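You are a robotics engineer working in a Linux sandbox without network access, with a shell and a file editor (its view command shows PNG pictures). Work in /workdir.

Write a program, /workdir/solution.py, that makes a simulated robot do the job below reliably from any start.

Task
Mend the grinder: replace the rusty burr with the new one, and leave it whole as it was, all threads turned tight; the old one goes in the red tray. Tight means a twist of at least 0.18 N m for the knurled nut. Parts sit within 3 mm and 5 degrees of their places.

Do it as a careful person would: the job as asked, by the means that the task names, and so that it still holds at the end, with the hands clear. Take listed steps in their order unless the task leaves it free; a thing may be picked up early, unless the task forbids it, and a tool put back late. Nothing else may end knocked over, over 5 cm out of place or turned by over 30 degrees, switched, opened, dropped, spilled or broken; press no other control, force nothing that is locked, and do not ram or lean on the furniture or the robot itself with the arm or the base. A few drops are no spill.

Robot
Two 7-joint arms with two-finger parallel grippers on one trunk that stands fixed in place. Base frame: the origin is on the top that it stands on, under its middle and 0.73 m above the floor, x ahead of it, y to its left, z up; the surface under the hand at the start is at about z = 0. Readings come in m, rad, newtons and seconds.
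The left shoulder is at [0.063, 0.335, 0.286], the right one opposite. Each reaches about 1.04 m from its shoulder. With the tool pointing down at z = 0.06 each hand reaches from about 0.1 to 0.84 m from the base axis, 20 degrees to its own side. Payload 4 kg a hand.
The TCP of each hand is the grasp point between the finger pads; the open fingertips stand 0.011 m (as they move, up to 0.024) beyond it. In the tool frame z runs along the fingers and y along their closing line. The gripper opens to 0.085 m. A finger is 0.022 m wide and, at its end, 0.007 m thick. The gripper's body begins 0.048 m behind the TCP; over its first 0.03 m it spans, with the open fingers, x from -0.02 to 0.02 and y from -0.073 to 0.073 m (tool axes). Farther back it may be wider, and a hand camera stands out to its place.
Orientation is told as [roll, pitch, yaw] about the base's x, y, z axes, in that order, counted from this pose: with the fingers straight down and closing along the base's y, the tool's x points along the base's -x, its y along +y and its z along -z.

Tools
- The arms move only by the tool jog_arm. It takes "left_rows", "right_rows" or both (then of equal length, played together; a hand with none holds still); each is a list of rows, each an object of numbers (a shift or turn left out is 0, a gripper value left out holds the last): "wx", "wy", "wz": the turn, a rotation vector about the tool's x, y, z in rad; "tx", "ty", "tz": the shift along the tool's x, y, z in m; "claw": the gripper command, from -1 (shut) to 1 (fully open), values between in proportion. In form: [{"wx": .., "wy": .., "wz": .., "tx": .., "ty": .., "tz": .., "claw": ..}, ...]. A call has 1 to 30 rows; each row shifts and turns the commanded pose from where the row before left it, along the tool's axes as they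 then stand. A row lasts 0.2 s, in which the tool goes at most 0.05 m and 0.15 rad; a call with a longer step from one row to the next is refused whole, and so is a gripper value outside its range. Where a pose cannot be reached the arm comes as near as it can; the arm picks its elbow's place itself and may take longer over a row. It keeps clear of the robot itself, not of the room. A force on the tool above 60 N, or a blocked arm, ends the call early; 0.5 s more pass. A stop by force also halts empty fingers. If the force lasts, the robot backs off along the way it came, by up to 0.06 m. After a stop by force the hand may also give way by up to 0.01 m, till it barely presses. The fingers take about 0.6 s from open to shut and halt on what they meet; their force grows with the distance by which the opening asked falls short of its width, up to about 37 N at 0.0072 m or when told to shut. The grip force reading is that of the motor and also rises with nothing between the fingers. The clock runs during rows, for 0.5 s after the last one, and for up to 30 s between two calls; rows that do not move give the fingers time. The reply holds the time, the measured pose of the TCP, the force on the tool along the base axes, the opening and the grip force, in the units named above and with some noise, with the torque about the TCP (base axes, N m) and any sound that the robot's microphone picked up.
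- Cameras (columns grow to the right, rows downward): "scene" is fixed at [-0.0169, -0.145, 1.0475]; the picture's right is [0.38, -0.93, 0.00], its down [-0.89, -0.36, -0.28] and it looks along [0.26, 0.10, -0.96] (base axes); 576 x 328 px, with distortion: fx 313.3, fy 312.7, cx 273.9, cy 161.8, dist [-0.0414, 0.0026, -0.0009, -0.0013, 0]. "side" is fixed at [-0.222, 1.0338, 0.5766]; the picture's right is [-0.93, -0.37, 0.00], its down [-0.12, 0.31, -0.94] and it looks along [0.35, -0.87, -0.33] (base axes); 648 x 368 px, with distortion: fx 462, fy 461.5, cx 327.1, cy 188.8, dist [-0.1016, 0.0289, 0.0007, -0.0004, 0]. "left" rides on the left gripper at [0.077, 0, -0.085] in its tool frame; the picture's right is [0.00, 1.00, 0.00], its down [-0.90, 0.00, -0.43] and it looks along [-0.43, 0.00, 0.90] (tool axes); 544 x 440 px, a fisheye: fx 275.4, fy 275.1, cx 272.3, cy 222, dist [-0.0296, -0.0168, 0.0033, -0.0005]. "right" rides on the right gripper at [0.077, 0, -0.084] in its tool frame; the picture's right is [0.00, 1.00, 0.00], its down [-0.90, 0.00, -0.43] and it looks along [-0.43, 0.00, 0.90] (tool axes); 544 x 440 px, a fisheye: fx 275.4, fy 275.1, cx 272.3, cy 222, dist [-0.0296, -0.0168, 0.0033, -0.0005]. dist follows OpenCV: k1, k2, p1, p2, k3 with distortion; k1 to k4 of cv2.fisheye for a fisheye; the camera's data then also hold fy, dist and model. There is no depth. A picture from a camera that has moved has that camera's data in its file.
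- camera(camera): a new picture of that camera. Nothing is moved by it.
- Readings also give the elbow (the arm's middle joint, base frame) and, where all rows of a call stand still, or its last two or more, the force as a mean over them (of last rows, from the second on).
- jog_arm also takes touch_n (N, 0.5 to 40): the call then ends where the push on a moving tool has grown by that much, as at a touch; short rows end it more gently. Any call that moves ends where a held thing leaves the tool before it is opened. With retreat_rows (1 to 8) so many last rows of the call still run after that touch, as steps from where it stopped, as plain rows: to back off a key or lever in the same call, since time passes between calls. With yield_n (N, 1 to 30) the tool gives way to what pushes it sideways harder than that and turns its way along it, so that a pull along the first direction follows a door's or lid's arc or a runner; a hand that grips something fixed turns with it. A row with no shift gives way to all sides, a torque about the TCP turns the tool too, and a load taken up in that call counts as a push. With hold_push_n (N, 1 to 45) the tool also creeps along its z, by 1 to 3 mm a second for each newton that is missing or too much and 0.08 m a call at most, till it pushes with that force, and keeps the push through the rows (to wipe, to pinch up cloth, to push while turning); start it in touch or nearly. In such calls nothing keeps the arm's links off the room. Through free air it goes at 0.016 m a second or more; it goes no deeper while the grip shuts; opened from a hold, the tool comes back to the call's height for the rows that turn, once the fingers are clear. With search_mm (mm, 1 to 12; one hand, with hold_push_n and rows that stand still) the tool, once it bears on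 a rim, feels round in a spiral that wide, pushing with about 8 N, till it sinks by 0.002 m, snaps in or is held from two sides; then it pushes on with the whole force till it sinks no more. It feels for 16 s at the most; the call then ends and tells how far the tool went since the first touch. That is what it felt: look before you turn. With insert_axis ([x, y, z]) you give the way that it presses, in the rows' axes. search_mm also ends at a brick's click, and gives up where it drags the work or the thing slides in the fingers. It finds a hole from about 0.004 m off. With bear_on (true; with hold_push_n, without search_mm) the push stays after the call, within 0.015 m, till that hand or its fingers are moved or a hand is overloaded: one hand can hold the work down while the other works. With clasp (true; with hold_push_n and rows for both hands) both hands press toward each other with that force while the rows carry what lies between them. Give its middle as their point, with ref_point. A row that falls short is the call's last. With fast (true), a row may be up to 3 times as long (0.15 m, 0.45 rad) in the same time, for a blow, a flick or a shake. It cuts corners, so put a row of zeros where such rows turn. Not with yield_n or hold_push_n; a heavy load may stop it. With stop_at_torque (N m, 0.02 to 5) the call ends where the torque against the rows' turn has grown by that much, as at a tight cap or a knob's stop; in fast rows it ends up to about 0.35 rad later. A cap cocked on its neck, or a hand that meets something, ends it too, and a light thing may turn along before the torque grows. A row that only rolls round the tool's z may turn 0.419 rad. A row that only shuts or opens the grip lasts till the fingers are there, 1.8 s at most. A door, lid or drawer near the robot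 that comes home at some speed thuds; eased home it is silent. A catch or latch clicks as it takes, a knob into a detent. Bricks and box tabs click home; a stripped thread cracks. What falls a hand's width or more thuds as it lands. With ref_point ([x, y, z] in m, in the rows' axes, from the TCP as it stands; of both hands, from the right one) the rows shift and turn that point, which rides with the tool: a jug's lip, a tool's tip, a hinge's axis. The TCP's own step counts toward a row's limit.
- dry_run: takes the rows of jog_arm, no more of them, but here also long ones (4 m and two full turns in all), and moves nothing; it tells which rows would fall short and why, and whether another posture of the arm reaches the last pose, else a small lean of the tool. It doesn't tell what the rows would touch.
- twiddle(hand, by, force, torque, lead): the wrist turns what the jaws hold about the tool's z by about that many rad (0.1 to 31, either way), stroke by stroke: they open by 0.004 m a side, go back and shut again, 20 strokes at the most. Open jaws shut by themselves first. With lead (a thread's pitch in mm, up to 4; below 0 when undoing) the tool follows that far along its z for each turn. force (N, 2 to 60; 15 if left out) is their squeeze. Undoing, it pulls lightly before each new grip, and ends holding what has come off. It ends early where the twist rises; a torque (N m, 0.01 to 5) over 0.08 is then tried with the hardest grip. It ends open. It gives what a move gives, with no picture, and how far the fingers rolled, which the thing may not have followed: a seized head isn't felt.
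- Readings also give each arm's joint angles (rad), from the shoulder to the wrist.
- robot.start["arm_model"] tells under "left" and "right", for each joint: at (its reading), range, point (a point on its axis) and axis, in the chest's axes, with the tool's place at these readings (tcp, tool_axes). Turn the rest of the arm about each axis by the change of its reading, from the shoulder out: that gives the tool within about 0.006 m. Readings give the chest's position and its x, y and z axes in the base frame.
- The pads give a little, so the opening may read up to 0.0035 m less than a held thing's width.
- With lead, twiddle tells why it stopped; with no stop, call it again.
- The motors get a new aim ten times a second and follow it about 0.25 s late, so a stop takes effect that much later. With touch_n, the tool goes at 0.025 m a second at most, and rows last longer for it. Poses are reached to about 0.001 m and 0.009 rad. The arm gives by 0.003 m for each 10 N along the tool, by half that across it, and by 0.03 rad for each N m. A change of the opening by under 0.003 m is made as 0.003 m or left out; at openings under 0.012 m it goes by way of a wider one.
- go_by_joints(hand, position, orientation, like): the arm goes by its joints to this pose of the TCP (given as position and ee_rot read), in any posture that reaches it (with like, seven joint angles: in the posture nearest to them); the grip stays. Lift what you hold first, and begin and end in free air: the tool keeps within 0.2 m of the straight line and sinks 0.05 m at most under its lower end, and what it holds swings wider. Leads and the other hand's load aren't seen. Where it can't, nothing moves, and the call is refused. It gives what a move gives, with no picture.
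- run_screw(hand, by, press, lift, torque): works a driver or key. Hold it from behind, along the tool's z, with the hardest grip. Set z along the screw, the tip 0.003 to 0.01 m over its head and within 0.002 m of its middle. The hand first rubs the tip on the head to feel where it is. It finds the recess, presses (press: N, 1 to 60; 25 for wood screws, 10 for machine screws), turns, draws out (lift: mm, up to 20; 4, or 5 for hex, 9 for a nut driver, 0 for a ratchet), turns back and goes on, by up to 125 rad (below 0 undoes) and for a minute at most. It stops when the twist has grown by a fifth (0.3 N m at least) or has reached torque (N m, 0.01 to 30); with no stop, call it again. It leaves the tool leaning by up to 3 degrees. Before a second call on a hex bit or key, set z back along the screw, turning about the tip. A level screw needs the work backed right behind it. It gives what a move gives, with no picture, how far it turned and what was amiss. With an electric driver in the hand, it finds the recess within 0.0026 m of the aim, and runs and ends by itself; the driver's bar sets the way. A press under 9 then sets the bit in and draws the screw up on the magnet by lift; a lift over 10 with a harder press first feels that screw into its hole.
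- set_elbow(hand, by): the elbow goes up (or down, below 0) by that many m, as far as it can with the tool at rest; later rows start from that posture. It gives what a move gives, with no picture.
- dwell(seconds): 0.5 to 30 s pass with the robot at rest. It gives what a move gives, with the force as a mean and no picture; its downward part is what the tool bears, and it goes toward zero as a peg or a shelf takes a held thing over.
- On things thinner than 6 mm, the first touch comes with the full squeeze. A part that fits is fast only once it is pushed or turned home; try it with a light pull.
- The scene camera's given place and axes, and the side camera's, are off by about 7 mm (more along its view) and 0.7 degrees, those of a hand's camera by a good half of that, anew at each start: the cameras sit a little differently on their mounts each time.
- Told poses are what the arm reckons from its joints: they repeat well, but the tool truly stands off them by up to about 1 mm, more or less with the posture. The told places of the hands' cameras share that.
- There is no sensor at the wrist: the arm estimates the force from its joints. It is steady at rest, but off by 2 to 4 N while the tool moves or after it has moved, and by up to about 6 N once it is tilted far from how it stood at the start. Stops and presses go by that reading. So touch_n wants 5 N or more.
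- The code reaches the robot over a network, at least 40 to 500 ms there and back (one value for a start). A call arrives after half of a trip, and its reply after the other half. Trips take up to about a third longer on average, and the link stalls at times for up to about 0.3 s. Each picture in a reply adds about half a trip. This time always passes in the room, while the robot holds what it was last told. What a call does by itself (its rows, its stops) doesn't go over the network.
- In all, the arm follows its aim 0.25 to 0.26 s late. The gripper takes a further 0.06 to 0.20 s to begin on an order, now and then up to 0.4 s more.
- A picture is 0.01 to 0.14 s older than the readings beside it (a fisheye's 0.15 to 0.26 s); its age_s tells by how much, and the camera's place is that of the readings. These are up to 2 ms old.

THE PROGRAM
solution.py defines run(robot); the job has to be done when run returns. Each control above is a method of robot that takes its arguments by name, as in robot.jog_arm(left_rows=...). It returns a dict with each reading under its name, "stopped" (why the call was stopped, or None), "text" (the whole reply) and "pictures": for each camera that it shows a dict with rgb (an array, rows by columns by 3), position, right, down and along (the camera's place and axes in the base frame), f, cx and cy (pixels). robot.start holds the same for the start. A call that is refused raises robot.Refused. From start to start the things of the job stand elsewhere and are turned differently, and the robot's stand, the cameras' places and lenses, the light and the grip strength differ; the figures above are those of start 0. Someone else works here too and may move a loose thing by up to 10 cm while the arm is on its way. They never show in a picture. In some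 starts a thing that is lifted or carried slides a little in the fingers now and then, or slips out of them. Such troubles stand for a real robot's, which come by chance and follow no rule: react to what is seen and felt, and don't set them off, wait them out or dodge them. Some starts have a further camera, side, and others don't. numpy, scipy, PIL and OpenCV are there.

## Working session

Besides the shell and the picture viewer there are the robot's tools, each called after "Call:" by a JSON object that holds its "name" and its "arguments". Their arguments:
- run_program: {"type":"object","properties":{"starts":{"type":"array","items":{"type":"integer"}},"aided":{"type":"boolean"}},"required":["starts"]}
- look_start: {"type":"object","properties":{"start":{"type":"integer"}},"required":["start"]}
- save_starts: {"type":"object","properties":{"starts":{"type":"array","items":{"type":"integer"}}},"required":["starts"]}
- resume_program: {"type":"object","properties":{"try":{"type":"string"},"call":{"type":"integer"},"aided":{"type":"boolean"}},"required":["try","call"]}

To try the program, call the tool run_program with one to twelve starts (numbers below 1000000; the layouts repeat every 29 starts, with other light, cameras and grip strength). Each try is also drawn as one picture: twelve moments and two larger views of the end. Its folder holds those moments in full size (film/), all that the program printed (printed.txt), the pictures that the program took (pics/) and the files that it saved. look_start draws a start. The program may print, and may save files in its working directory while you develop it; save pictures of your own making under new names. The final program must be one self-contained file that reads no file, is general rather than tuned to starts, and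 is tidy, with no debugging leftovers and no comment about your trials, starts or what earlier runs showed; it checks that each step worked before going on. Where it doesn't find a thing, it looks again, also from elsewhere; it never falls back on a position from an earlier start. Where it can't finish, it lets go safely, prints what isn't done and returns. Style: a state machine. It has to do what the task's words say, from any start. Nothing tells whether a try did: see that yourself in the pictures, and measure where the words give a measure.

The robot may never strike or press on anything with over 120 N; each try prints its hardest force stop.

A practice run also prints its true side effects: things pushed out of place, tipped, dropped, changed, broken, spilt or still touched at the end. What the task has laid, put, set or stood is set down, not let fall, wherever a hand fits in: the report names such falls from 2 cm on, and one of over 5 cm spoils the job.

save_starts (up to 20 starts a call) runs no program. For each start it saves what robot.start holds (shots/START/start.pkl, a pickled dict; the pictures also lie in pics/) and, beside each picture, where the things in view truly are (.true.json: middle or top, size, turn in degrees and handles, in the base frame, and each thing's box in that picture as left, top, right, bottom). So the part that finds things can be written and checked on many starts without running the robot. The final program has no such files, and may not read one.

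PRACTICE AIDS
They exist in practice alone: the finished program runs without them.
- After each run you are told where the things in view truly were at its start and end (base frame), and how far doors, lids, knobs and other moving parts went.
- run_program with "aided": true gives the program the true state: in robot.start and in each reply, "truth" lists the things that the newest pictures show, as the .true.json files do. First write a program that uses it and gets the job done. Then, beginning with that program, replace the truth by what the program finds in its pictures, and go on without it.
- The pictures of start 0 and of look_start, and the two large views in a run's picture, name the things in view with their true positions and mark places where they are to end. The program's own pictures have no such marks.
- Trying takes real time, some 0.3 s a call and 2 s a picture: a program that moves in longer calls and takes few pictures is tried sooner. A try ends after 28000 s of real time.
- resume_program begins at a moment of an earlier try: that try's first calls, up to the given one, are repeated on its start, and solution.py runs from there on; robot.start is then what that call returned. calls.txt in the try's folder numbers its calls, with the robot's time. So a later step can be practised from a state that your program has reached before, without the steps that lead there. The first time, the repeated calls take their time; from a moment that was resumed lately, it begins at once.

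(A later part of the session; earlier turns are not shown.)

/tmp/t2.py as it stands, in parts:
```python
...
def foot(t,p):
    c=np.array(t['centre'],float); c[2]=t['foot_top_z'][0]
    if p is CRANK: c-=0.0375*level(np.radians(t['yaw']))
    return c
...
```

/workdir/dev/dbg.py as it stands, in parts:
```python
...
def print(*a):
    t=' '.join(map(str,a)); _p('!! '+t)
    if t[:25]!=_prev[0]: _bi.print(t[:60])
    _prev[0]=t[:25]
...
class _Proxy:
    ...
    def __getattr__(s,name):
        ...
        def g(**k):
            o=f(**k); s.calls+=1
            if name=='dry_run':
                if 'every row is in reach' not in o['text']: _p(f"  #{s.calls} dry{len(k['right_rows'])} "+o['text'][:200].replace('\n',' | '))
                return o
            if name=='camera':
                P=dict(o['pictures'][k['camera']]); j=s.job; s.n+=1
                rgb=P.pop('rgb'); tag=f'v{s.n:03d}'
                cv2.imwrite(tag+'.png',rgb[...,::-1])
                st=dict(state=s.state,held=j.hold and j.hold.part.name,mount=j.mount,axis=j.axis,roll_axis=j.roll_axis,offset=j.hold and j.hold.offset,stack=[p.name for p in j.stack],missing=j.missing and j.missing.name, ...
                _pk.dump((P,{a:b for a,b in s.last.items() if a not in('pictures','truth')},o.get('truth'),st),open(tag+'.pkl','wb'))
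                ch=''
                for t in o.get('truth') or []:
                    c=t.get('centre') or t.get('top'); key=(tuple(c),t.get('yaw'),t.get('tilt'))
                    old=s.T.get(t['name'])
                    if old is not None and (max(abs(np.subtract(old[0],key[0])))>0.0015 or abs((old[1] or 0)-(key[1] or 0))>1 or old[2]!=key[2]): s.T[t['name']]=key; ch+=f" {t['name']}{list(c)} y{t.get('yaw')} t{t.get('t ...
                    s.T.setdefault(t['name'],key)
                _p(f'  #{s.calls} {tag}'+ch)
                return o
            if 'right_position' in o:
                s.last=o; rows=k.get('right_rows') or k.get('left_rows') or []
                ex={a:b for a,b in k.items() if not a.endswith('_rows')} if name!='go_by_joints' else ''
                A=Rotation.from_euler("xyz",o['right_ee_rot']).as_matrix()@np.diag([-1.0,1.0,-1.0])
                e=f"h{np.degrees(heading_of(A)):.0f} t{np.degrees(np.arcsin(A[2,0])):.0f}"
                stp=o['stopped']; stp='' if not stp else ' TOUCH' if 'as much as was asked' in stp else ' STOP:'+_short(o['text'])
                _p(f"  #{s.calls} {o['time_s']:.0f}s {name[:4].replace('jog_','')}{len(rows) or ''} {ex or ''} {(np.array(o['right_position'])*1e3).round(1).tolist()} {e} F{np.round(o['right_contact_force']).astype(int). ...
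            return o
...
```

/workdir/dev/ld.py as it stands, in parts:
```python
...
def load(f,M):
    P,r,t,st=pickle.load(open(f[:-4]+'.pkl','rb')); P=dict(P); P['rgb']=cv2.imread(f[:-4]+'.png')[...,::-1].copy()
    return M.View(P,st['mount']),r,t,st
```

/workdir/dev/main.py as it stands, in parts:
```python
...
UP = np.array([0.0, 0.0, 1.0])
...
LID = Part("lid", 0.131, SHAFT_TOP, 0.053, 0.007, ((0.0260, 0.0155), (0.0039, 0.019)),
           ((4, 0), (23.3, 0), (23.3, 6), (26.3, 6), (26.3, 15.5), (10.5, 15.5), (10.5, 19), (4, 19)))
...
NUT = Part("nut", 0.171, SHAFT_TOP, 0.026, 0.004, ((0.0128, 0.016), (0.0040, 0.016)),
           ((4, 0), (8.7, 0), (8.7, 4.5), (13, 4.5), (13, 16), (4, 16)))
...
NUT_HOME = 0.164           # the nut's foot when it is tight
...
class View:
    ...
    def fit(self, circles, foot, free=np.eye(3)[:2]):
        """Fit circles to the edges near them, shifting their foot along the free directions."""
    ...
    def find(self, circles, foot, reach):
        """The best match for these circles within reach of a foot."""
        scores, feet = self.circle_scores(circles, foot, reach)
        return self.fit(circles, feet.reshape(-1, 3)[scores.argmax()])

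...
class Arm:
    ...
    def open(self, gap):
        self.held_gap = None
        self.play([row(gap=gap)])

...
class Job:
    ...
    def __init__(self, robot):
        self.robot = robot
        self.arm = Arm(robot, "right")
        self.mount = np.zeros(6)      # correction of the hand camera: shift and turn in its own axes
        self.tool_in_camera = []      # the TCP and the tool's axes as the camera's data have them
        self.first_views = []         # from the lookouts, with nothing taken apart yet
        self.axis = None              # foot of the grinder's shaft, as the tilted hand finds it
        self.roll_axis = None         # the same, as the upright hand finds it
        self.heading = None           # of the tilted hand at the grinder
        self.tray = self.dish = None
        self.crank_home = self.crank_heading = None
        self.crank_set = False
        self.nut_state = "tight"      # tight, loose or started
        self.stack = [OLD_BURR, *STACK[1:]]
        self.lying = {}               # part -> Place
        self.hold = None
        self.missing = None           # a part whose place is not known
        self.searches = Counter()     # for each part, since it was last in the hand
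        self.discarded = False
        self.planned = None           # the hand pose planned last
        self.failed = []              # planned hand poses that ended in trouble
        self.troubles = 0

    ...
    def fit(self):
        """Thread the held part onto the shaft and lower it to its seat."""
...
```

Call:
{"name": "run_program", "arguments": {"starts": [14,6,21,22,23,24], "aided": true}}

```text
start 14: the program ran to its end; ended at 883 s after 505 calls; force stops 0; side effects: none; picture: runs/020_start14/film.png
truly, at the start (base frame, m): iron spice grinder middle [0.226, 0.006, 0.089], turned 88.0 degrees; new burr middle [0.209, 0.229, 0.019], turned -95.0 degrees; ring burr middle [0.226, 0.006, 0.082], turned 88.0 degrees; brass hopper middle [0.226, 0.006, 0.112], turned 88.0 degrees; hopper lid middle [0.226, 0.006, 0.14], turned 88.0 degrees; grinder crank middle [0.227, 0.044, 0.17], turned 88.0 degrees; knurled nut middle [0.226, 0.006, 0.172], turned 88.0 degrees; scrap top [0.201, -0.305, 0.004], turned -123.0 degrees; grinder leaflet middle [0.557, -0.025, 0.303], turned -90.0 degrees; coffee mill crank middle [0.648, 0.27, 0.358], turned to -0.0 degrees (shut 0.0, open 360.0); coffee mill drawer middle [0.59, 0.243, 0.214], slid to -0.0 (shut 0.0, open 0.07); coffee mill middle [0.59, 0.27, 0.253], turned 0.0 degrees; red tray middle [0.201, -0.305, 0.011], turned -123.0 degrees
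truly, at the end (base frame, m): iron spice grinder middle [0.226, 0.006, 0.089], turned 88.0 degrees; new burr middle [0.226, 0.005, 0.085], turned -88.0 degrees; ring burr middle [0.226, 0.005, 0.082], turned 88.0 degrees; brass hopper middle [0.226, 0.005, 0.112], turned 88.0 degrees; hopper lid middle [0.226, 0.006, 0.14], turned 96.0 degrees; grinder crank middle [0.227, 0.043, 0.17], turned 88.0 degrees; knurled nut middle [0.226, 0.006, 0.172], turned -174.0 degrees; rusty burr middle [0.192, -0.305, 0.019], turned 126.0 degrees; scrap top [0.201, -0.305, 0.004], turned -123.0 degrees; grinder leaflet middle [0.557, -0.025, 0.303], turned -90.0 degrees; blue spares dish middle [0.209, 0.229, 0.006], turned -95.0 degrees; red tray middle [0.201, -0.305, 0.011], turned -123.0 degrees; coffee mill drawer middle [0.59, 0.243, 0.214], slid to -0.0 (shut 0.0, open 0.07)
truly, parts that move: coffee mill crank turns from 0 (shut) to 360 (open) degrees: -0 at the start, -0 to -0 on the way, -0 at the end; coffee mill drawer slides from 0 (shut) to 70 (open) mm: -0 at the start, -0 to -0 on the way, -0 at the end
put_aside: the part left the fingers
fit: the part left the fingers
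done

start 6: the program ran to its end; ended at 717 s after 471 calls; force stops 0; side effects: none; picture: runs/020_start6/film.png
truly, at the start (base frame, m): iron spice grinder middle [0.279, 0.005, 0.089], turned 92.0 degrees; new burr middle [0.255, 0.25, 0.019], turned -78.0 degrees; ring burr middle [0.279, 0.005, 0.082], turned 92.0 degrees; brass hopper middle [0.279, 0.005, 0.112], turned 92.0 degrees; hopper lid middle [0.279, 0.005, 0.14], turned 92.0 degrees; grinder crank middle [0.278, 0.043, 0.17], turned 92.0 degrees; knurled nut middle [0.279, 0.005, 0.172], turned 92.0 degrees; scrap top [0.248, -0.276, 0.004], turned -113.0 degrees; grinder leaflet middle [0.603, -0.03, 0.303], turned -89.0 degrees; red tray middle [0.248, -0.276, 0.011], turned -113.0 degrees; coffee mill drawer middle [0.64, 0.243, 0.214], slid to -0.0 (shut 0.0, open 0.07); coffee mill crank middle [0.698, 0.27, 0.358], turned to -0.0 degrees (shut 0.0, open 360.0); coffee mill middle [0.64, 0.27, 0.253], turned 0.0 degrees
truly, at the end (base frame, m): iron spice grinder middle [0.28, 0.004, 0.089], turned 93.0 degrees; new burr middle [0.28, 0.003, 0.085], turned -79.0 degrees; ring burr middle [0.28, 0.003, 0.082], turned 92.0 degrees; brass hopper middle [0.281, 0.003, 0.112], turned 101.0 degrees; hopper lid middle [0.28, 0.003, 0.14], turned 93.0 degrees; grinder crank middle [0.28, 0.041, 0.17], turned 90.0 degrees; knurled nut middle [0.28, 0.004, 0.172], turned -136.0 degrees; rusty burr middle [0.245, -0.277, 0.019], turned 124.0 degrees; scrap top [0.248, -0.276, 0.004], turned -113.0 degrees; grinder leaflet middle [0.603, -0.03, 0.303], turned -89.0 degrees; blue spares dish middle [0.255, 0.25, 0.006], turned -78.0 degrees; red tray middle [0.248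, -0.276, 0.011], turned -113.0 degrees; coffee mill drawer middle [0.64, 0.243, 0.214], slid to -0.0 (shut 0.0, open 0.07)
truly, parts that move: coffee mill drawer slides from 0 (shut) to 70 (open) mm: -0 at the start, -0 to -0 on the way, -0 at the end; coffee mill crank turns from 0 (shut) to 360 (open) degrees: -0 at the start, -0 to -0 on the way, -0 at the end
take_off: the part left the fingers
search: the part left the fingers
done

start 21: the program ran to its end; ended at 678 s after 462 calls; force stops 0; side effects: none; picture: runs/020_start21/film.png
truly, at the start (base frame, m): iron spice grinder middle [0.247, 0.044, 0.089], turned 90.0 degrees; new burr middle [0.191, 0.28, 0.019], turned -91.0 degrees; ring burr middle [0.247, 0.044, 0.082], turned 90.0 degrees; brass hopper middle [0.247, 0.044, 0.112], turned 90.0 degrees; hopper lid middle [0.247, 0.044, 0.14], turned 90.0 degrees; grinder crank middle [0.248, 0.082, 0.17], turned 90.0 degrees; knurled nut middle [0.247, 0.044, 0.172], turned 90.0 degrees; scrap top [0.192, -0.267, 0.004], turned -105.0 degrees; grinder leaflet middle [0.557, -0.025, 0.303], turned -90.0 degrees; coffee mill crank middle [0.648, 0.27, 0.358], turned to -0.0 degrees (shut 0.0, open 360.0); coffee mill drawer middle [0.59, 0.243, 0.214], slid to -0.0 (shut 0.0, open 0.07); coffee mill middle [0.59, 0.27, 0.253], turned 0.0 degrees
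truly, at the end (base frame, m): iron spice grinder middle [0.248, 0.044, 0.089], turned 89.0 degrees; new burr middle [0.248, 0.045, 0.085], turned -94.0 degrees; ring burr middle [0.247, 0.044, 0.082], turned 88.0 degrees; brass hopper middle [0.248, 0.044, 0.112], turned 93.0 degrees; hopper lid middle [0.248, 0.044, 0.14], turned 94.0 degrees; grinder crank middle [0.248, 0.082, 0.17], turned 89.0 degrees; knurled nut middle [0.248, 0.044, 0.172], turned -133.0 degrees; rusty burr middle [0.19, -0.268, 0.019], turned 129.0 degrees; scrap top [0.192, -0.267, 0.004], turned -105.0 degrees; grinder leaflet middle [0.557, -0.025, 0.303], turned -90.0 degrees; blue spares dish middle [0.191, 0.28, 0.006], turned -91.0 degrees; coffee mill drawer middle [0.59, 0.243, 0.214], slid to -0.0 (shut 0.0, open 0.07); coffee mill middle [0.59, 0.27, 0.253], turned 0.0 degrees; red tray middle [0.192, -0.267, 0.011], turned -105.0 degrees
truly, parts that move: coffee mill crank turns from 0 (shut) to 360 (open) degrees: -0 at the start, -0 to -0 on the way, -0 at the end; coffee mill drawer slides from 0 (shut) to 70 (open) mm: -0 at the start, -0 to -0 on the way, -0 at the end; pepper mill crank turns from 0 (shut) to 360 (open) degrees: 0 at the start, 0 to 0 on the way, 0 at the end
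not finished, as the nut does not run down its thread; left

start 22: the program ran to its end; ended at 1010 s after 499 calls; force stops 0; side effects: none; picture: runs/020_start22/film.png
truly, at the start (base frame, m): iron spice grinder middle [0.308, 0.056, 0.089], turned 69.0 degrees; new burr middle [0.27, 0.232, 0.019], turned -107.0 degrees; ring burr middle [0.308, 0.056, 0.082], turned 69.0 degrees; brass hopper middle [0.308, 0.056, 0.112], turned 69.0 degrees; hopper lid middle [0.308, 0.056, 0.14], turned 69.0 degrees; grinder crank middle [0.321, 0.091, 0.17], turned 69.0 degrees; knurled nut middle [0.308, 0.056, 0.172], turned 69.0 degrees; scrap top [0.192, -0.283, 0.004], turned -83.0 degrees; grinder leaflet middle [0.607, -0.025, 0.303], turned -90.0 degrees; coffee mill drawer middle [0.64, 0.243, 0.214], slid to -0.0 (shut 0.0, open 0.07); coffee mill crank middle [0.698, 0.27, 0.358], turned to -0.0 degrees (shut 0.0, open 360.0); coffee mill middle [0.64, 0.27, 0.253], turned 0.0 degrees; blue spares dish middle [0.27, 0.232, 0.006], turned -107.0 degrees; red tray middle [0.192, -0.283, 0.011], turned -83.0 degrees
truly, at the end (base frame, m): iron spice grinder middle [0.308, 0.056, 0.089], turned 69.0 degrees; new burr middle [0.308, 0.057, 0.085], turned -136.0 degrees; ring burr middle [0.308, 0.056, 0.082], turned 69.0 degrees; brass hopper middle [0.308, 0.057, 0.112], turned 69.0 degrees; hopper lid middle [0.308, 0.057, 0.14], turned 39.0 degrees; grinder crank middle [0.32, 0.092, 0.17], turned 72.0 degrees; knurled nut middle [0.308, 0.056, 0.172], turned -144.0 degrees; rusty burr middle [0.189, -0.285, 0.019], turned 110.0 degrees; scrap top [0.192, -0.283, 0.004], turned -83.0 degrees; grinder leaflet middle [0.607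, -0.025, 0.303], turned -90.0 degrees; blue spares dish middle [0.27, 0.232, 0.006], turned -107.0 degrees; coffee mill drawer middle [0.64, 0.243, 0.214], slid to -0.0 (shut 0.0, open 0.07); coffee mill middle [0.64, 0.27, 0.253], turned 0.0 degrees; coffee mill crank middle [0.698, 0.27, 0.358], turned to -0.0 degrees (shut 0.0, open 360.0)
truly, parts that move: coffee mill drawer slides from 0 (shut) to 70 (open) mm: -0 at the start, -0 to -0 on the way, -0 at the end; coffee mill crank turns from 0 (shut) to 360 (open) degrees: -0 at the start, -0 to -0 on the way, -0 at the end
pick_up: the fingers shut to 0 mm, not 53 mm
done

start 23: the program ran to its end; ended at 990 s after 560 calls; force stops 0; side effects: none; picture: runs/020_start23/film.png
truly, at the start (base frame, m): iron spice grinder middle [0.231, 0.012, 0.089], turned 97.0 degrees; new burr middle [0.226, 0.203, 0.019], turned -95.0 degrees; ring burr middle [0.231, 0.012, 0.082], turned 97.0 degrees; brass hopper middle [0.231, 0.012, 0.112], turned 97.0 degrees; hopper lid middle [0.231, 0.012, 0.14], turned 97.0 degrees; grinder crank middle [0.226, 0.05, 0.17], turned 97.0 degrees; knurled nut middle [0.231, 0.012, 0.172], turned 97.0 degrees; scrap top [0.209, -0.279, 0.004], turned -94.0 degrees; grinder leaflet middle [0.557, -0.025, 0.303], turned -90.0 degrees; coffee mill drawer middle [0.59, 0.243, 0.214], slid to -0.0 (shut 0.0, open 0.07); coffee mill crank middle [0.648, 0.27, 0.358], turned to -0.0 degrees (shut 0.0, open 360.0); coffee mill middle [0.59, 0.27, 0.253], turned 0.0 degrees; blue spares dish middle [0.226, 0.203, 0.006], turned -95.0 degrees; red tray middle [0.209, -0.279, 0.011], turned -94.0 degrees
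truly, at the end (base frame, m): iron spice grinder middle [0.228, 0.013, 0.089], turned 101.0 degrees; new burr middle [0.228, 0.013, 0.085], turned -99.0 degrees; ring burr middle [0.228, 0.013, 0.082], turned 112.0 degrees; brass hopper middle [0.227, 0.013, 0.112], turned 98.0 degrees; hopper lid middle [0.228, 0.013, 0.14], turned 104.0 degrees; grinder crank middle [0.221, 0.05, 0.17], turned 100.0 degrees; knurled nut middle [0.228, 0.013, 0.172], turned -139.0 degrees; rusty burr middle [0.205, -0.281, 0.019], turned 128.0 degrees; scrap top [0.209, -0.279, 0.004], turned -94.0 degrees; grinder leaflet middle [0.557, -0.025, 0.303], turned -90.0 degrees; blue spares dish middle [0.226, 0.203, 0.006], turned -95.0 degrees; red tray middle [0.209, -0.279, 0.011], turned -94.0 degrees; coffee mill drawer middle [0.59, 0.243, 0.214], slid to -0.0 (shut 0.0, open 0.07)
truly, parts that move: coffee mill drawer slides from 0 (shut) to 70 (open) mm: -0 at the start, -0 to -0 on the way, -0 at the end; coffee mill crank turns from 0 (shut) to 360 (open) degrees: -0 at the start, -0 to -0 on the way, -0 at the end; pepper mill crank turns from 0 (shut) to 360 (open) degrees: 0 at the start, 0 to 0 on the way, 0 at the end
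fit: the part left the fingers
pick_up: the ring burr is not where it was
not finished, as the nut does not run down its thread; left

start 24: the program ran to its end; ended at 1006 s after 544 calls; force stops 0; side effects: none; picture: runs/020_start24/film.png
truly, at the start (base frame, m): iron spice grinder middle [0.289, 0.058, 0.089], turned 101.0 degrees; new burr middle [0.225, 0.237, 0.019], turned -100.0 degrees; ring burr middle [0.289, 0.058, 0.082], turned 101.0 degrees; brass hopper middle [0.289, 0.058, 0.112], turned 101.0 degrees; hopper lid middle [0.289, 0.058, 0.14], turned 101.0 degrees; grinder crank middle [0.282, 0.095, 0.17], turned 101.0 degrees; knurled nut middle [0.289, 0.058, 0.172], turned 101.0 degrees; scrap top [0.209, -0.296, 0.004], turned -103.0 degrees; grinder leaflet middle [0.557, -0.025, 0.303], turned -90.0 degrees; coffee mill drawer middle [0.59, 0.243, 0.214], slid to -0.0 (shut 0.0, open 0.07); coffee mill crank middle [0.648, 0.27, 0.358], turned to -0.0 degrees (shut 0.0, open 360.0); coffee mill middle [0.59, 0.27, 0.253], turned 0.0 degrees; blue spares dish middle [0.225, 0.237, 0.006], turned -100.0 degrees; pepper mill crank middle [0.585, 0.51, 0.314], turned to 0.0 degrees (shut 0.0, open 360.0); sponge middle [0.72, 0.17, 0.186], turned 170.0 degrees; pepper mill middle [0.55, 0.51, 0.23], turned 0.0 degrees
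truly, at the end (base frame, m): iron spice grinder middle [0.29, 0.058, 0.089], turned 101.0 degrees; new burr middle [0.289, 0.058, 0.085], turned -136.0 degrees; ring burr middle [0.29, 0.058, 0.082], turned 100.0 degrees; brass hopper middle [0.29, 0.058, 0.112], turned 100.0 degrees; hopper lid middle [0.29, 0.058, 0.14], turned 98.0 degrees; grinder crank middle [0.283, 0.095, 0.17], turned 99.0 degrees; knurled nut middle [0.29, 0.058, 0.172], turned -119.0 degrees; rusty burr middle [0.206, -0.298, 0.019], turned 139.0 degrees; scrap top [0.209, -0.296, 0.004], turned -103.0 degrees; grinder leaflet middle [0.557, -0.025, 0.303], turned -90.0 degrees; coffee mill drawer middle [0.59, 0.243, 0.214], slid to -0.0 (shut 0.0, open 0.07); blue spares dish middle [0.225, 0.237, 0.006], turned -100.0 degrees; coffee mill middle [0.59, 0.27, 0.253], turned 0.0 degrees; coffee mill crank middle [0.648, 0.27, 0.358], turned to -0.0 degrees (shut 0.0, open 360.0)
truly, parts that move: coffee mill drawer slides from 0 (shut) to 70 (open) mm: -0 at the start, -0 to -0 on the way, -0 at the end; coffee mill crank turns from 0 (shut) to 360 (open) degrees: -0 at the start, -0 to -0 on the way, -0 at the end; pepper mill crank turns from 0 (shut) to 360 (open) degrees: 0 at the start, 0 to 0 on the way, 0 at the end
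pick_up: the crank is not where it was
done
```

```bash
cd /workdir; for s in 21 23; do echo ---- $s; awk '/== screw_on/{f=1} f' runs/020_start$s/log.txt | grep -E "nut_height|==|!!|stop_at_torque" | cut -c1-200; done; for s in 14 6 22 24; do echo ---- $s; awk '/== screw_on/{f=1} f' runs/020_start$s/log.txt | grep -E "nut_height" | awk '{printf "%s ", $2}'; echo; done
```

```text
---- 21
== screw_on held=None top=nut call 365
   .nut_height 9.16
  #376 543s 14 {stop_at_torque: 0.45} [247.6,44.8,200.4] h-88 t-0 F[-4,-5,2] g26.8 q[2.0,0.7,1.4,-1.9]
   .nut_height 7.64
  #383 558s 14 {stop_at_torque: 0.45} [247.6,44.2,198.1] h-88 t-0 F[-2,-5,1] g25.6 q[2.0,0.8,1.5,-1.8]
   .nut_height 6.83
  #390 572s 14 {stop_at_torque: 0.45} [247.6,44.0,197.7] h-88 t0 F[1,-5,1] g26.8 q[2.0,0.8,1.5,-1.8]
   .nut_height 6.10
  #397 587s 14 {stop_at_torque: 0.45} [247.5,44.7,197.1] h-87 t-0 F[-2,-3,3] g25.6 q[2.0,0.8,1.5,-1.8]
   .nut_height 5.65
  #404 601s 14 {stop_at_torque: 0.45} [247.5,44.3,196.0] h-88 t-0 F[0,-1,2] g26.8 q[2.0,0.8,1.5,-1.8]
   .nut_height 3.66
  #411 615s 14 {stop_at_torque: 0.45} [247.7,44.5,194.0] h-88 t0 F[-2,-2,2] g26.0 q[1.9,0.7,1.4,-1.9]
   .nut_height 2.44
  #418 628s 14 {stop_at_torque: 0.45} [247.5,44.5,193.2] h-88 t-0 F[0,-2,1] g26.8 q[2.0,0.8,1.5,-1.8]
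   .nut_height 0.31
  #425 636s 6 {stop_at_torque: 0.45} [247.9,44.0,193.1] h-60 t-0 F[-1,-2,0] g25.6 q[1.8,0.6,1.1,-1.6] STOP:stopped in row 6 (right hand): the torque grew by the amount asked; the commanded pose is now
   .nut_height 1.66
  #433 646s 8 {stop_at_torque: 0.45} [246.9,44.2,191.8] h11 t0 F[-1,0,2] g25.6 q[1.1,0.4,0.0,-0.9] STOP:stopped in row 3 (right hand): the torque grew by the amount asked; the commanded pose is now th
   .nut_height 1.40
  #441 653s 6 {stop_at_torque: 0.45} [248.0,44.2,192.2] h6 t-0 F[-1,1,0] g26.4 q[1.3,0.4,0.2,-0.9] STOP:stopped in row 2 (right hand): the torque grew by the amount asked; the commanded pose is now th
   .nut_height 1.36
  #449 663s 6 {stop_at_torque: 0.45} [247.5,44.8,191.8] h-63 t0 F[-1,-1,2] g26.0 q[1.9,0.6,1.1,-1.6] STOP:stopped in row 6 (right hand): the torque grew by the amount asked; the commanded pose is now 
   .nut_height 1.72
  #457 673s 8 {stop_at_torque: 0.45} [246.9,44.1,192.3] h4 t-0 F[0,0,1] g26.4 q[1.3,0.4,0.2,-0.9] STOP:stopped in row 5 (right hand): the torque grew by the amount asked; the commanded pose is now the
   .nut_height 1.33
!! not finished,as the nut does not run down its thread; left to do: tighten and check the nut
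---- 23
== screw_on held=None top=nut call 465
   .nut_height 9.08
  #475 830s 14 {stop_at_torque: 0.45} [230.2,11.5,200.2] h-88 t-0 F[2,-5,-1] g25.6 q[2.0,0.7,1.5,-1.8]
   .nut_height 7.72
  #482 846s 14 {stop_at_torque: 0.45} [230.1,12.0,198.6] h-87 t0 F[0,1,5] g26.8 q[2.0,0.7,1.5,-1.8]
   .nut_height 6.75
  #489 861s 14 {stop_at_torque: 0.45} [230.1,11.8,197.1] h-88 t1 F[1,-5,0] g26.0 q[2.0,0.7,1.5,-1.8]
   .nut_height 5.36
  #496 877s 14 {stop_at_torque: 0.45} [230.0,11.2,196.4] h-87 t-0 F[2,-3,0] g26.8 q[2.1,0.7,1.6,-1.8]
   .nut_height 4.95
  #503 893s 14 {stop_at_torque: 0.45} [230.3,11.6,195.9] h-87 t0 F[2,-2,2] g26.0 q[2.0,0.7,1.5,-1.8]
   .nut_height 3.56
  #510 908s 14 {stop_at_torque: 0.45} [230.1,12.3,193.6] h-87 t-0 F[0,-1,1] g26.8 q[2.0,0.7,1.5,-1.8]
   .nut_height 2.39
  #517 926s 14 {stop_at_torque: 0.45} [229.9,12.4,192.5] h-88 t0 F[0,1,0] g26.0 q[2.0,0.7,1.5,-1.8]
   .nut_height 1.43
  #524 939s 11 {stop_at_torque: 0.45} [229.0,11.6,192.8] h33 t-0 F[-3,0,1] g26.4 q[1.0,0.3,-0.1,-0.6] STOP:stopped in row 6 (right hand): the torque grew by the amount asked; the commanded pose is now
   .nut_height 2.08
  #532 950s 10 {stop_at_torque: 0.45} [230.1,12.3,191.9] h66 t-0 F[0,0,1] g26.4 q[0.7,0.4,-0.5,-0.2] STOP:stopped in row 3 (right hand): the torque grew by the amount asked; the commanded pose is now 
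   .nut_height 1.94
  #540 964s 10 {stop_at_torque: 0.45} [230.1,12.2,192.2] h-87 t0 F[2,0,2] g26.8 q[2.0,0.7,1.5,-1.8]
   .nut_height 1.53
  #547 973s 7 {stop_at_torque: 0.45} [230.0,12.2,192.7] h29 t-0 F[-2,-2,0] g26.4 q[1.1,0.3,-0.0,-0.6] STOP:stopped in row 2 (right hand): the torque grew by the amount asked; the commanded pose is now
   .nut_height 2.26
  #555 983s 12 {stop_at_torque: 0.45} [228.4,12.4,192.1] h144 t0 F[-1,-1,0] g26.4 q[0.3,0.8,-1.5,0.5] STOP:stopped in row 2 (right hand): the torque grew by the amount asked; the commanded pose is now
   .nut_height 7.63
!! not finished,as the nut does not run down its thread; left to do: tighten and check the nut
---- 14
7.87 -3.23 5.96 4.73 4.62 3.52 1.25 0.78 1.76 
---- 6
11.38 10.91 10.16 8.70 7.43 5.56 5.34 4.26 0.03 -0.06 0.29 
---- 22
7.82 6.76 6.07 4.77 3.95 2.51 1.98 0.77 -0.54 
---- 24
7.60 6.39 5.64 5.15 3.48 2.50 0.79 0.87 -0.25 
```

```bash
cd /workdir && grep -n -B14 -A50 '!!' runs/020_start22/log.txt | cut -c1-190 | head -120
```

```text
299-  #252 491s 3  [306.9,56.9,224.2] h110 t42 F[1,-1,-2] g75.2 q[-0.3,0.8,-1.3,0.9]
300-  #253 v044 brass hopper[0.308,0.056,0.112] y69.0 t0;
301-  #254 494s 7  [294.5,94.0,225.9] h110 t0 F[2,-2,-1] g75.2 q[0.6,0.6,-0.8,0.5]
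302-  #255 v045
303-   .match_on_shaft hopper [307.4,56.5,112.4] h0 l0 s0.0 q0.44 e222
304-== pick_up held=None top=hopper call 255
305-  #257 498s 7  [195.4,-24.8,226.9] h125 t42 F[0,-1,0] g75.2 q[-0.5,0.8,-1.5,1.2]
306-  #258 500s 5  [194.6,-24.2,87.0] h125 t42 F[0,0,1] g85.3 q[-0.2,1.0,-1.1,1.2]
307-  #259 v046
308-   .close_look lid [191.6,-19.7,9.5] h130 l0 s0.0 q0.49
309-  #260 502s 3  [195.4,-24.1,47.4] h125 t42 F[0,0,0] g75.2 q[-0.1,1.0,-0.9,1.3]
310-  #261 504s 4 {touch_n: 12} [195.6,-24.1,29.9] h125 t42 F[0,-1,0] g75.2 q[-0.1,1.1,-0.9,1.3]
311-  #262 506s 1  [195.7,-24.2,30.1] h125 t42 F[0,-1,0] g0.0 q[-0.1,1.1,-0.9,1.3]
312-  #263 507s 3  [195.7,-24.2,30.1] h125 t42 F[0,-1,0] g0.0 q[-0.1,1.1,-0.9,1.3]
313:!! pick_up: the fingers shut to 0 mm,not 53 mm
314-== recover held=None top=hopper call 263
315-  #264 509s 1  [195.7,-24.2,30.1] h125 t42 F[0,-1,0] g75.2 q[-0.1,1.1,-0.9,1.3]
316-  #265 512s 9  [195.7,-24.3,300.5] h125 t42 F[1,0,-1] g75.2 q[-0.6,0.7,-1.7,1.1]
317-  #266 517s go_b  [319.9,-39.7,340.4] h111 t0 F[1,1,0] g75.2 q[0.8,0.2,-0.0,1.1]
318-== search held=None top=hopper call 266
319-  #267 519s 2  [319.9,-39.8,299.5] h111 t0 F[0,0,1] g75.2 q[0.8,0.2,-0.0,1.1]
320-  #268 520s go_b  [320.3,-39.7,340.6] h111 t0 F[0,0,-1] g75.2 q[0.8,0.2,-0.1,1.1]
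321-  #269 523s 9  [319.5,-300.5,300.6] h150 t42 F[0,1,0] g85.3 q[-0.4,0.4,-0.3,2.7]
322-  #270 v047 hopper lid[0.2,0.051,0.01] y90.0 t0;
323-  #271 527s 8  [378.7,-49.4,299.0] h170 t42 F[1,0,-1] g85.3 q[0.2,0.8,-0.5,2.3]
324-  #272 528s 2  [379.7,-50.4,299.9] h170 t42 F[0,-1,-1] g85.3 q[0.2,0.7,-0.5,2.3]
325-  #273 v048
326-  #274 532s 8  [281.1,-99.3,299.4] h115 t42 F[2,0,-1] g85.3 q[-0.2,0.1,-0.4,2.1]
327-  #275 v049
328-  #276 535s 7  [239.3,119.6,300.9] h85 t42 F[1,-2,0] g85.3 q[0.5,0.1,-0.5,1.1]
329-  #277 v050
330-   .changed_spots [[[198,52]],[[364,124],[206,110],[382,-156]]]
331-  #278 542s 1  [239.3,119.5,301.0] h85 t42 F[0,-2,0] g85.3 q[0.5,0.1,-0.5,1.1]
332-  #279 546s go_b  [319.9,-40.2,340.1] h111 t0 F[0,1,-1] g85.3 q[0.8,0.2,-0.1,1.1]
333-  #281 550s 10  [258.8,5.6,283.4] h41 t-0 F[0,0,0] g85.3 q[1.1,0.2,0.1,-0.3]
334-  #282 553s 12  [198.2,52.3,226.9] h-30 t42 F[1,-1,2] g85.3 q[2.0,0.6,0.6,-2.2]
335-  #283 555s 5  [198.3,52.3,100.0] h-30 t42 F[0,0,0] g85.3 q[1.8,0.8,0.3,-2.4]
336-  #284 v051
337-  #286 558s 5  [197.8,51.4,227.7] h-30 t42 F[0,1,-1] g85.3 q[1.9,0.6,0.3,-2.3]
338-  #287 562s 12  [197.9,53.1,227.0] h45 t0 F[0,-1,1] g85.3 q[1.1,0.3,-0.2,-0.5]
339-  #288 565s 11  [198.0,51.4,226.1] h120 t-11 F[0,0,0] g85.3 q[1.0,0.5,-0.5,0.5]
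340-  #289 567s 5  [197.8,52.1,100.0] h120 t-11 F[0,0,1] g85.3 q[1.1,0.6,-0.4,0.4]
341-  #290 v052
342-   .resting lid [199.6,51.4,9.5] h0 l0 s0.0 q0.47 e141
343-   .resting nut [181.4,65.2,13.0] h123 l90 s0.0 q0.22 e15
344-   .resting crank [184.2,66.0,7.0] h211 l0 s0.0 q0.17 e11
345-   .resting rusty burr [199.2,51.8,15.0] h0 l180 s0.0 q0.21 e13
346-== pick_up held=None top=hopper call 290
347-  #292 577s 5  [197.8,51.4,227.8] h120 t-11 F[1,0,-1] g85.3 q[1.0,0.4,-0.5,0.5]
348-  #293 580s 11  [199.0,52.6,226.5] h45 t0 F[0,1,0] g85.3 q[1.1,0.3,-0.2,-0.5]
349-  #294 584s 12  [199.0,51.7,226.9] h-30 t42 F[0,1,1] g85.3 q[1.9,0.6,0.3,-2.3]
350-  #295 586s 5  [199.8,51.0,99.5] h-30 t42 F[0,0,1] g85.3 q[1.8,0.8,0.3,-2.4]
351-  #296 v053
352-  #298 589s 5  [200.4,51.7,227.4] h-30 t42 F[0,0,0] g85.3 q[1.9,0.6,0.3,-2.3]
353-  #299 593s 13  [198.4,50.9,226.8] h50 t-0 F[1,0,-1] g85.3 q[1.2,0.3,-0.1,-0.4]
354-  #300 596s 11  [199.6,51.3,226.8] h130 t-11 F[0,0,0] g85.3 q[1.1,0.4,-0.3,0.7]
355-  #301 598s 5  [200.1,51.4,99.8] h130 t-11 F[0,0,-1] g85.3 q[1.1,0.6,-0.3,0.6]
356-  #302 v054
357-   .resting lid [199.6,51.4,9.5] h0 l0 s0.0 q0.45 e135
358-   .resting nut [181.4,63.6,13.0] h130 l90 s0.0 q0.23 e18
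359-   .resting crank [185.2,62.0,9.8] h-27 l77 s1.5 q0.18 e14
360-   .resting rusty burr [199.2,51.8,15.0] h0 l180 s0.0 q0.21 e13
361-== rearrange held=None top=hopper call 302
362-   .loose_grasp [198.9,51.8,28.3] h150 t-5->-5 turn0.0 lean0
363-  #304 608s 5  [199.9,50.7,227.9] h130 t-11 F[1,0,0] g85.3 q[1.1,0.4,-0.4,0.7]
--
587-  #488 994s 4  [308.6,57.0,191.8] h87 t0 F[-1,-2,-1] g35.9 q[0.3,1.0,-1.5,-0.3]
588-  #489 996s 2  [306.7,55.7,191.5] h87 t-0 F[0,-1,-1] g35.9 q[0.3,1.0,-1.5,-0.3]
589-  #490 997s 2  [306.8,55.8,192.8] h87 t-0 F[0,-1,-1] g35.9 q[0.3,1.0,-1.5,-0.3]
590-  #491 998s 2  [307.5,55.8,192.8] h87 t-0 F[0,-1,-1] g35.9 q[0.3,1.0,-1.5,-0.3]
591-  #492 1000s 2  [307.9,56.5,192.1] h87 t0 F[0,-2,0] g35.9 q[0.3,1.0,-1.5,-0.3]
592-  #493 1001s 2  [307.8,56.4,191.8] h87 t0 F[0,-2,0] g35.9 q[0.3,1.0,-1.5,-0.3]
593-  #494 v085 knurled nut[0.308,0.056,0.172] y-144.0 t0;
594-   .nut_height -0.54
595-  #495 1003s 2  [307.3,56.1,227.5] h87 t0 F[1,0,-1] g35.9 q[0.3,0.9,-1.5,-0.3]
596-  #496 1006s 7  [307.6,56.5,224.0] h110 t42 F[1,0,-1] g60.1 q[-0.2,1.3,-1.9,0.1]
597-  #497 v086
598-   .crank_heading 71.4 163
599-  #498 1008s 1  [307.6,56.5,224.0] h110 t42 F[1,0,-1] g60.1 q[-0.2,1.3,-1.9,0.1]
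600-  #499 1010s 4  [307.3,56.1,319.8] h110 t42 F[1,-2,-1] g60.1 q[-0.2,1.2,-2.0,0.2]
601:!! done
```

```bash
cd /workdir && cat dev/ld.py dev/ed.py dev/mont.py; cat build.py; ls runs | tail -30; python - <<'E'
import pickle
P,last,truth,st=pickle.load(open('runs/020_start23/v075.pkl','rb'))
print(st['state']); print(truth[:3] if truth else None)
E
```

```text
import pickle,glob,sys,numpy as np,cv2
sys.path.insert(0,'/workdir/dev')
def load(f,M):
    P,r,t,st=pickle.load(open(f[:-4]+'.pkl','rb')); P=dict(P); P['rgb']=cv2.imread(f[:-4]+'.png')[...,::-1].copy()
    return M.View(P,st['mount']),r,t,st
def edit(path,*pairs):
    s=open(path).read()
    for a,b in zip(pairs[::2],pairs[1::2]):
        assert s.count(a)==1,(s.count(a),a)
        s=s.replace(a,b)
    open(path,'w').write(s)
import sys,cv2,numpy as np
# mont.py out cols scale files...
out,cols,sc=sys.argv[1],int(sys.argv[2]),float(sys.argv[3])
ims=[]
for f in sys.argv[4:]:
    crop=None
    if '@' in f: f,crop=f.split('@')
    im=cv2.imread(f)
    if crop: a,b,c,d=map(int,crop.split(',')); im=im[b:d,a:c]
    im=cv2.resize(im,None,fx=sc,fy=sc,interpolation=cv2.INTER_CUBIC if sc>1 else cv2.INTER_AREA)
    cv2.putText(im,f.split('/')[-1][:-4],(4,14),0,0.5,(0,255,255),1)
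    ims.append(im)
h=max(i.shape[0] for i in ims);w=max(i.shape[1] for i in ims)
W=np.zeros((h*((len(ims)+cols-1)//cols),w*cols,3),np.uint8)
for k,i in enumerate(ims): W[h*(k//cols):h*(k//cols)+i.shape[0],w*(k%cols):w*(k%cols)+i.shape[1]]=i
cv2.imwrite(out,W)
import sys
src=''.join(open('/workdir/src/'+f).read() for f in ('a_head.py','b_view.py','c_arm.py','d_room.py','e_job.py'))
open('/workdir/dev/main.py','w').write(src)
a=sys.argv[1:]
if a and a[0]!='final':
    res=[x for x in a if x.endswith('.pkl')]; extra=[x for x in a if x.endswith('.py')]
    src+='\nRESUME=%r\n'%((open(res[0],'rb').read(),open(res[0].rsplit('/',1)[0]+'/first.pkl','rb').read()) if res else None,)
    import re
    body=src.split('# ---- states')[1].split('# ---- steps')[0]
    src+='STATES_DBG=%r\n'%[n for n in re.findall(r'def (\w+)\(self\)',body) if n!='choose']
    src+=open('/workdir/dev/dbg.py').read()
    for e in extra: src+='\n'+open(e).read()
open('/workdir/solution.py','w').write(src)
013_start3
013_start4
013_start5
013_start7
013_start9
014_start4
014_start5
014_start7
014_start9
015_start1
015_start11
015_start12
015_start13
015_start3
015_start6
016_start14
016_start15
016_start17
016_start19
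016_start20
016_start6
017_start14
018_start14
019_start17
020_start14
020_start21
020_start22
020_start23
020_start24
020_start6
pick_up
[{'name': 'iron spice grinder', 'centre': [0.23, 0.012, 0.089], 'size': [0.112, 0.112, 0.177], 'yaw': 98.0, 'tilt': 0, 'foot_top_z': [0.0, 0.177]}, {'name': 'new burr', 'centre': [0.23, 0.012, 0.085], 'size': [0.033, 0.031, 0.03], 'yaw': -102.0, 'tilt': 0, 'foot_top_z': [0.07, 0.1]}, {'name': 'ring burr', 'centre': [0.23, 0.013, 0.082], 'size': [0.046, 0.045, 0.024], 'yaw': 110.0, 'tilt': 0, 'foot_top_z': [0.07, 0.094]}]
```

```bash
cd /workdir && cat > /tmp/n1.py <<'E'
import sys; sys.path.insert(0,'/workdir/dev')
from ld import *
import main as M
from main import *
def lidref(view,axis):
    lid=view.find([(r,LID.seat+h) for r,h in LID.circles[:1]],axis,0.005)
    fits=[view.fit(NUT.circles, lid.foot+UP*z, free=UP[None]) for z in np.arange(NUT_HOME-0.001,NUT.seat+0.003,0.001)]
    b=max(fits,key=lambda s:s.support)
    return lid,b
for d in sys.argv[1:]:
    print(d)
    for f in sorted(glob.glob(d+'/v*.pkl')):
        st=pickle.load(open(f,'rb'))[3]
        if st['state'] not in('screw_on','inspect','unscrew'): continue
        v,r,t,st=load(f,M)
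        A=Rotation.from_euler("xyz",r['right_ee_rot']).as_matrix()
        if A[2,2]<0.99: continue
        T={x['name']:x for x in t}
        fits=[v.fit(NUT.circles, st['roll_axis']+UP*z, free=UP[None]) for z in np.arange(NUT_HOME-0.001,NUT.seat+0.002,0.001)]
        a=max(fits,key=lambda s:s.support)
        lid,b=lidref(v,st['roll_axis'])
        n=T.get('knurled nut')
        print(' ',f[-8:-4],st['state'][:5],'true',n and round((n['foot_top_z'][0]-NUT_HOME)*1e3,1),f"old {(a.foot[2]-NUT_HOME)*1e3:5.1f} s{a.support:.2f} | lid {((lid.foot-st['roll_axis'])[:2]*1e3).round(1)} s{lid.support:.2f} new {(b.foot[2]-NUT_HOME)*1e3:5.1f} s{b.support:.2f}")
E
python /tmp/n1.py runs/020_start23 runs/020_start6 runs/020_start21 runs/020_start14
```

```text
runs/020_start23
  v012 unscr true 0.0 old   1.9 s0.80 | lid [ 0.2 -2.8] s0.51 new   3.7 s0.74
  v088 screw true 7.0 old   9.1 s0.62 | lid [0.  0.5] s0.62 new   8.5 s0.60
  v089 screw true 6.0 old   7.7 s0.87 | lid [0.3 0.3] s0.75 new   7.3 s0.67
  v090 screw true 5.0 old   6.7 s0.56 | lid [-0.   0.4] s0.69 new   6.3 s0.58
  v091 screw true 4.0 old   5.4 s0.54 | lid [-0.1  0.9] s0.71 new   5.1 s0.57
  v092 screw true 3.0 old   5.0 s0.65 | lid [0.  0.5] s0.71 new   4.3 s0.62
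  v093 screw true 2.0 old   3.6 s0.60 | lid [-0.2 -2.4] s0.44 new   6.7 s0.75
  v094 screw true 1.0 old   2.4 s0.51 | lid [-0.3  0.7] s0.65 new   2.0 s0.62
  v095 screw true 0.0 old   1.4 s0.62 | lid [0.1 0.5] s0.71 new   0.8 s0.56
  v096 screw true 0.0 old   2.1 s0.78 | lid [-0.6 -1. ] s0.58 new   1.1 s0.58
  v097 screw true 0.0 old   1.9 s0.53 | lid [-0.5 -1.1] s0.57 new   0.5 s0.49
  v098 screw true 0.0 old   1.5 s0.53 | lid [-0.5 -3.3] s0.42 new   3.7 s0.75
  v099 screw true 0.0 old   2.3 s0.77 | lid [-0.7 -0.6] s0.58 new   1.0 s0.60
  v100 screw true 0.0 old   7.6 s0.39 | lid [-2.2 -0.1] s0.64 new  -1.9 s0.68
runs/020_start6
  v012 unscr true 0.0 old   2.6 s0.67 | lid [-0.3  1.4] s0.61 new   1.0 s0.78
  v072 screw true 7.0 old  11.4 s0.49 | lid [-0.1  2.7] s0.56 new   8.7 s0.81
  v073 screw true 6.0 old  10.9 s0.51 | lid [-0.2  2.8] s0.58 new   7.8 s0.75
  v074 screw true 5.0 old  10.2 s0.40 | lid [-0.3  3.1] s0.67 new   6.6 s0.72
  v075 screw true 4.0 old   8.7 s0.46 | lid [-0.3  2.9] s0.71 new   5.7 s0.79
  v076 screw true 3.0 old   7.4 s0.46 | lid [-0.1  2.5] s0.61 new   4.5 s0.70
  v077 screw true 2.0 old   5.6 s0.45 | lid [-0.6  2.5] s0.61 new   3.4 s0.78
  v078 screw true 1.0 old   5.3 s0.57 | lid [-0.2  2.6] s0.62 new   2.3 s0.79
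  v079 screw true 0.0 old   4.3 s0.55 | lid [-0.2  2.5] s0.69 new  -0.7 s0.68
  v080 screw true 0.0 old   0.0 s0.58 | lid [ 0.4 -0.2] s0.61 new  -0.2 s0.74
  v081 screw true 0.0 old  -0.1 s0.47 | lid [ 1. -0.] s0.67 new  -0.1 s0.57
  v082 inspe true 0.0 old   0.3 s0.76 | lid [-0.1 -0.3] s0.57 new  -0.1 s0.76
runs/020_start21
  v012 unscr true 0.0 old   1.5 s0.70 | lid [-0.1  0.6] s0.56 new   0.8 s0.74
  v066 screw true 7.0 old   9.2 s0.64 | lid [0.2 0.9] s0.58 new   8.2 s0.56
  v067 screw true 6.0 old   7.6 s0.56 | lid [0.2 0.7] s0.65 new   7.1 s0.53
  v068 screw true 5.0 old   6.8 s0.63 | lid [0.8 0.6] s0.67 new   6.2 s0.58
  v069 screw true 4.0 old   6.1 s0.72 | lid [0.7 0.7] s0.58 new   5.2 s0.58
  v070 screw true 3.0 old   5.6 s0.64 | lid [0.7 1.3] s0.62 new   4.2 s0.57
  v071 screw true 2.0 old   3.7 s0.74 | lid [0.6 1.1] s0.62 new   2.6 s0.60
  v072 screw true 1.0 old   2.4 s0.60 | lid [0.8 0.9] s0.56 new   1.7 s0.53
  v073 screw true 0.0 old   0.3 s0.73 | lid [0.5 1.1] s0.60 new   0.7 s0.55
  v074 screw true 0.0 old   1.7 s0.78 | lid [0.1 0.8] s0.57 new   0.8 s0.66
  v075 screw true 0.0 old   1.4 s0.68 | lid [-0.4  0.3] s0.61 new   1.0 s0.81
  v076 screw true 0.0 old   1.4 s0.56 | lid [3.4 0.5] s0.46 new   5.6 s0.62
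  v077 screw true 0.0 old   1.7 s0.61 | lid [0.3 1. ] s0.49 new   0.7 s0.61
  v078 screw true 0.0 old   1.3 s0.58 | lid [-0.2  0.4] s0.50 new   1.1 s0.78
runs/020_start14
  v012 unscr true 0.0 old   2.2 s0.49 | lid [-0.1 -3.2] s0.44 new   4.5 s0.77
  v087 screw true 7.0 old   7.9 s0.38 | lid [-0.4  0.6] s0.67 new   7.3 s0.48
  v088 screw true 6.0 old  -3.2 s0.43 | lid [-0.2  0.5] s0.69 new   7.1 s0.47
  v089 screw true 5.0 old   6.0 s0.42 | lid [-0.2  0.5] s0.67 new   6.2 s0.52
  v090 screw true 4.0 old   4.7 s0.47 | lid [-0.3  0.3] s0.61 new   5.3 s0.49
  v091 screw true 3.0 old   4.6 s0.47 | lid [-0.2  0.3] s0.58 new   4.3 s0.51
  v092 screw true 2.0 old   3.5 s0.47 | lid [-0.1  0.5] s0.72 new   3.0 s0.49
  v093 screw true 1.0 old   1.3 s0.53 | lid [-0.5  0.5] s0.67 new   2.2 s0.51
  v094 screw true 0.0 old   0.8 s0.52 | lid [-0.2 -3.6] s0.46 new   4.8 s0.65
  v095 inspe true 0.0 old   1.8 s0.53 | lid [ 1.3 -0.8] s0.60 new   0.6 s0.47
```

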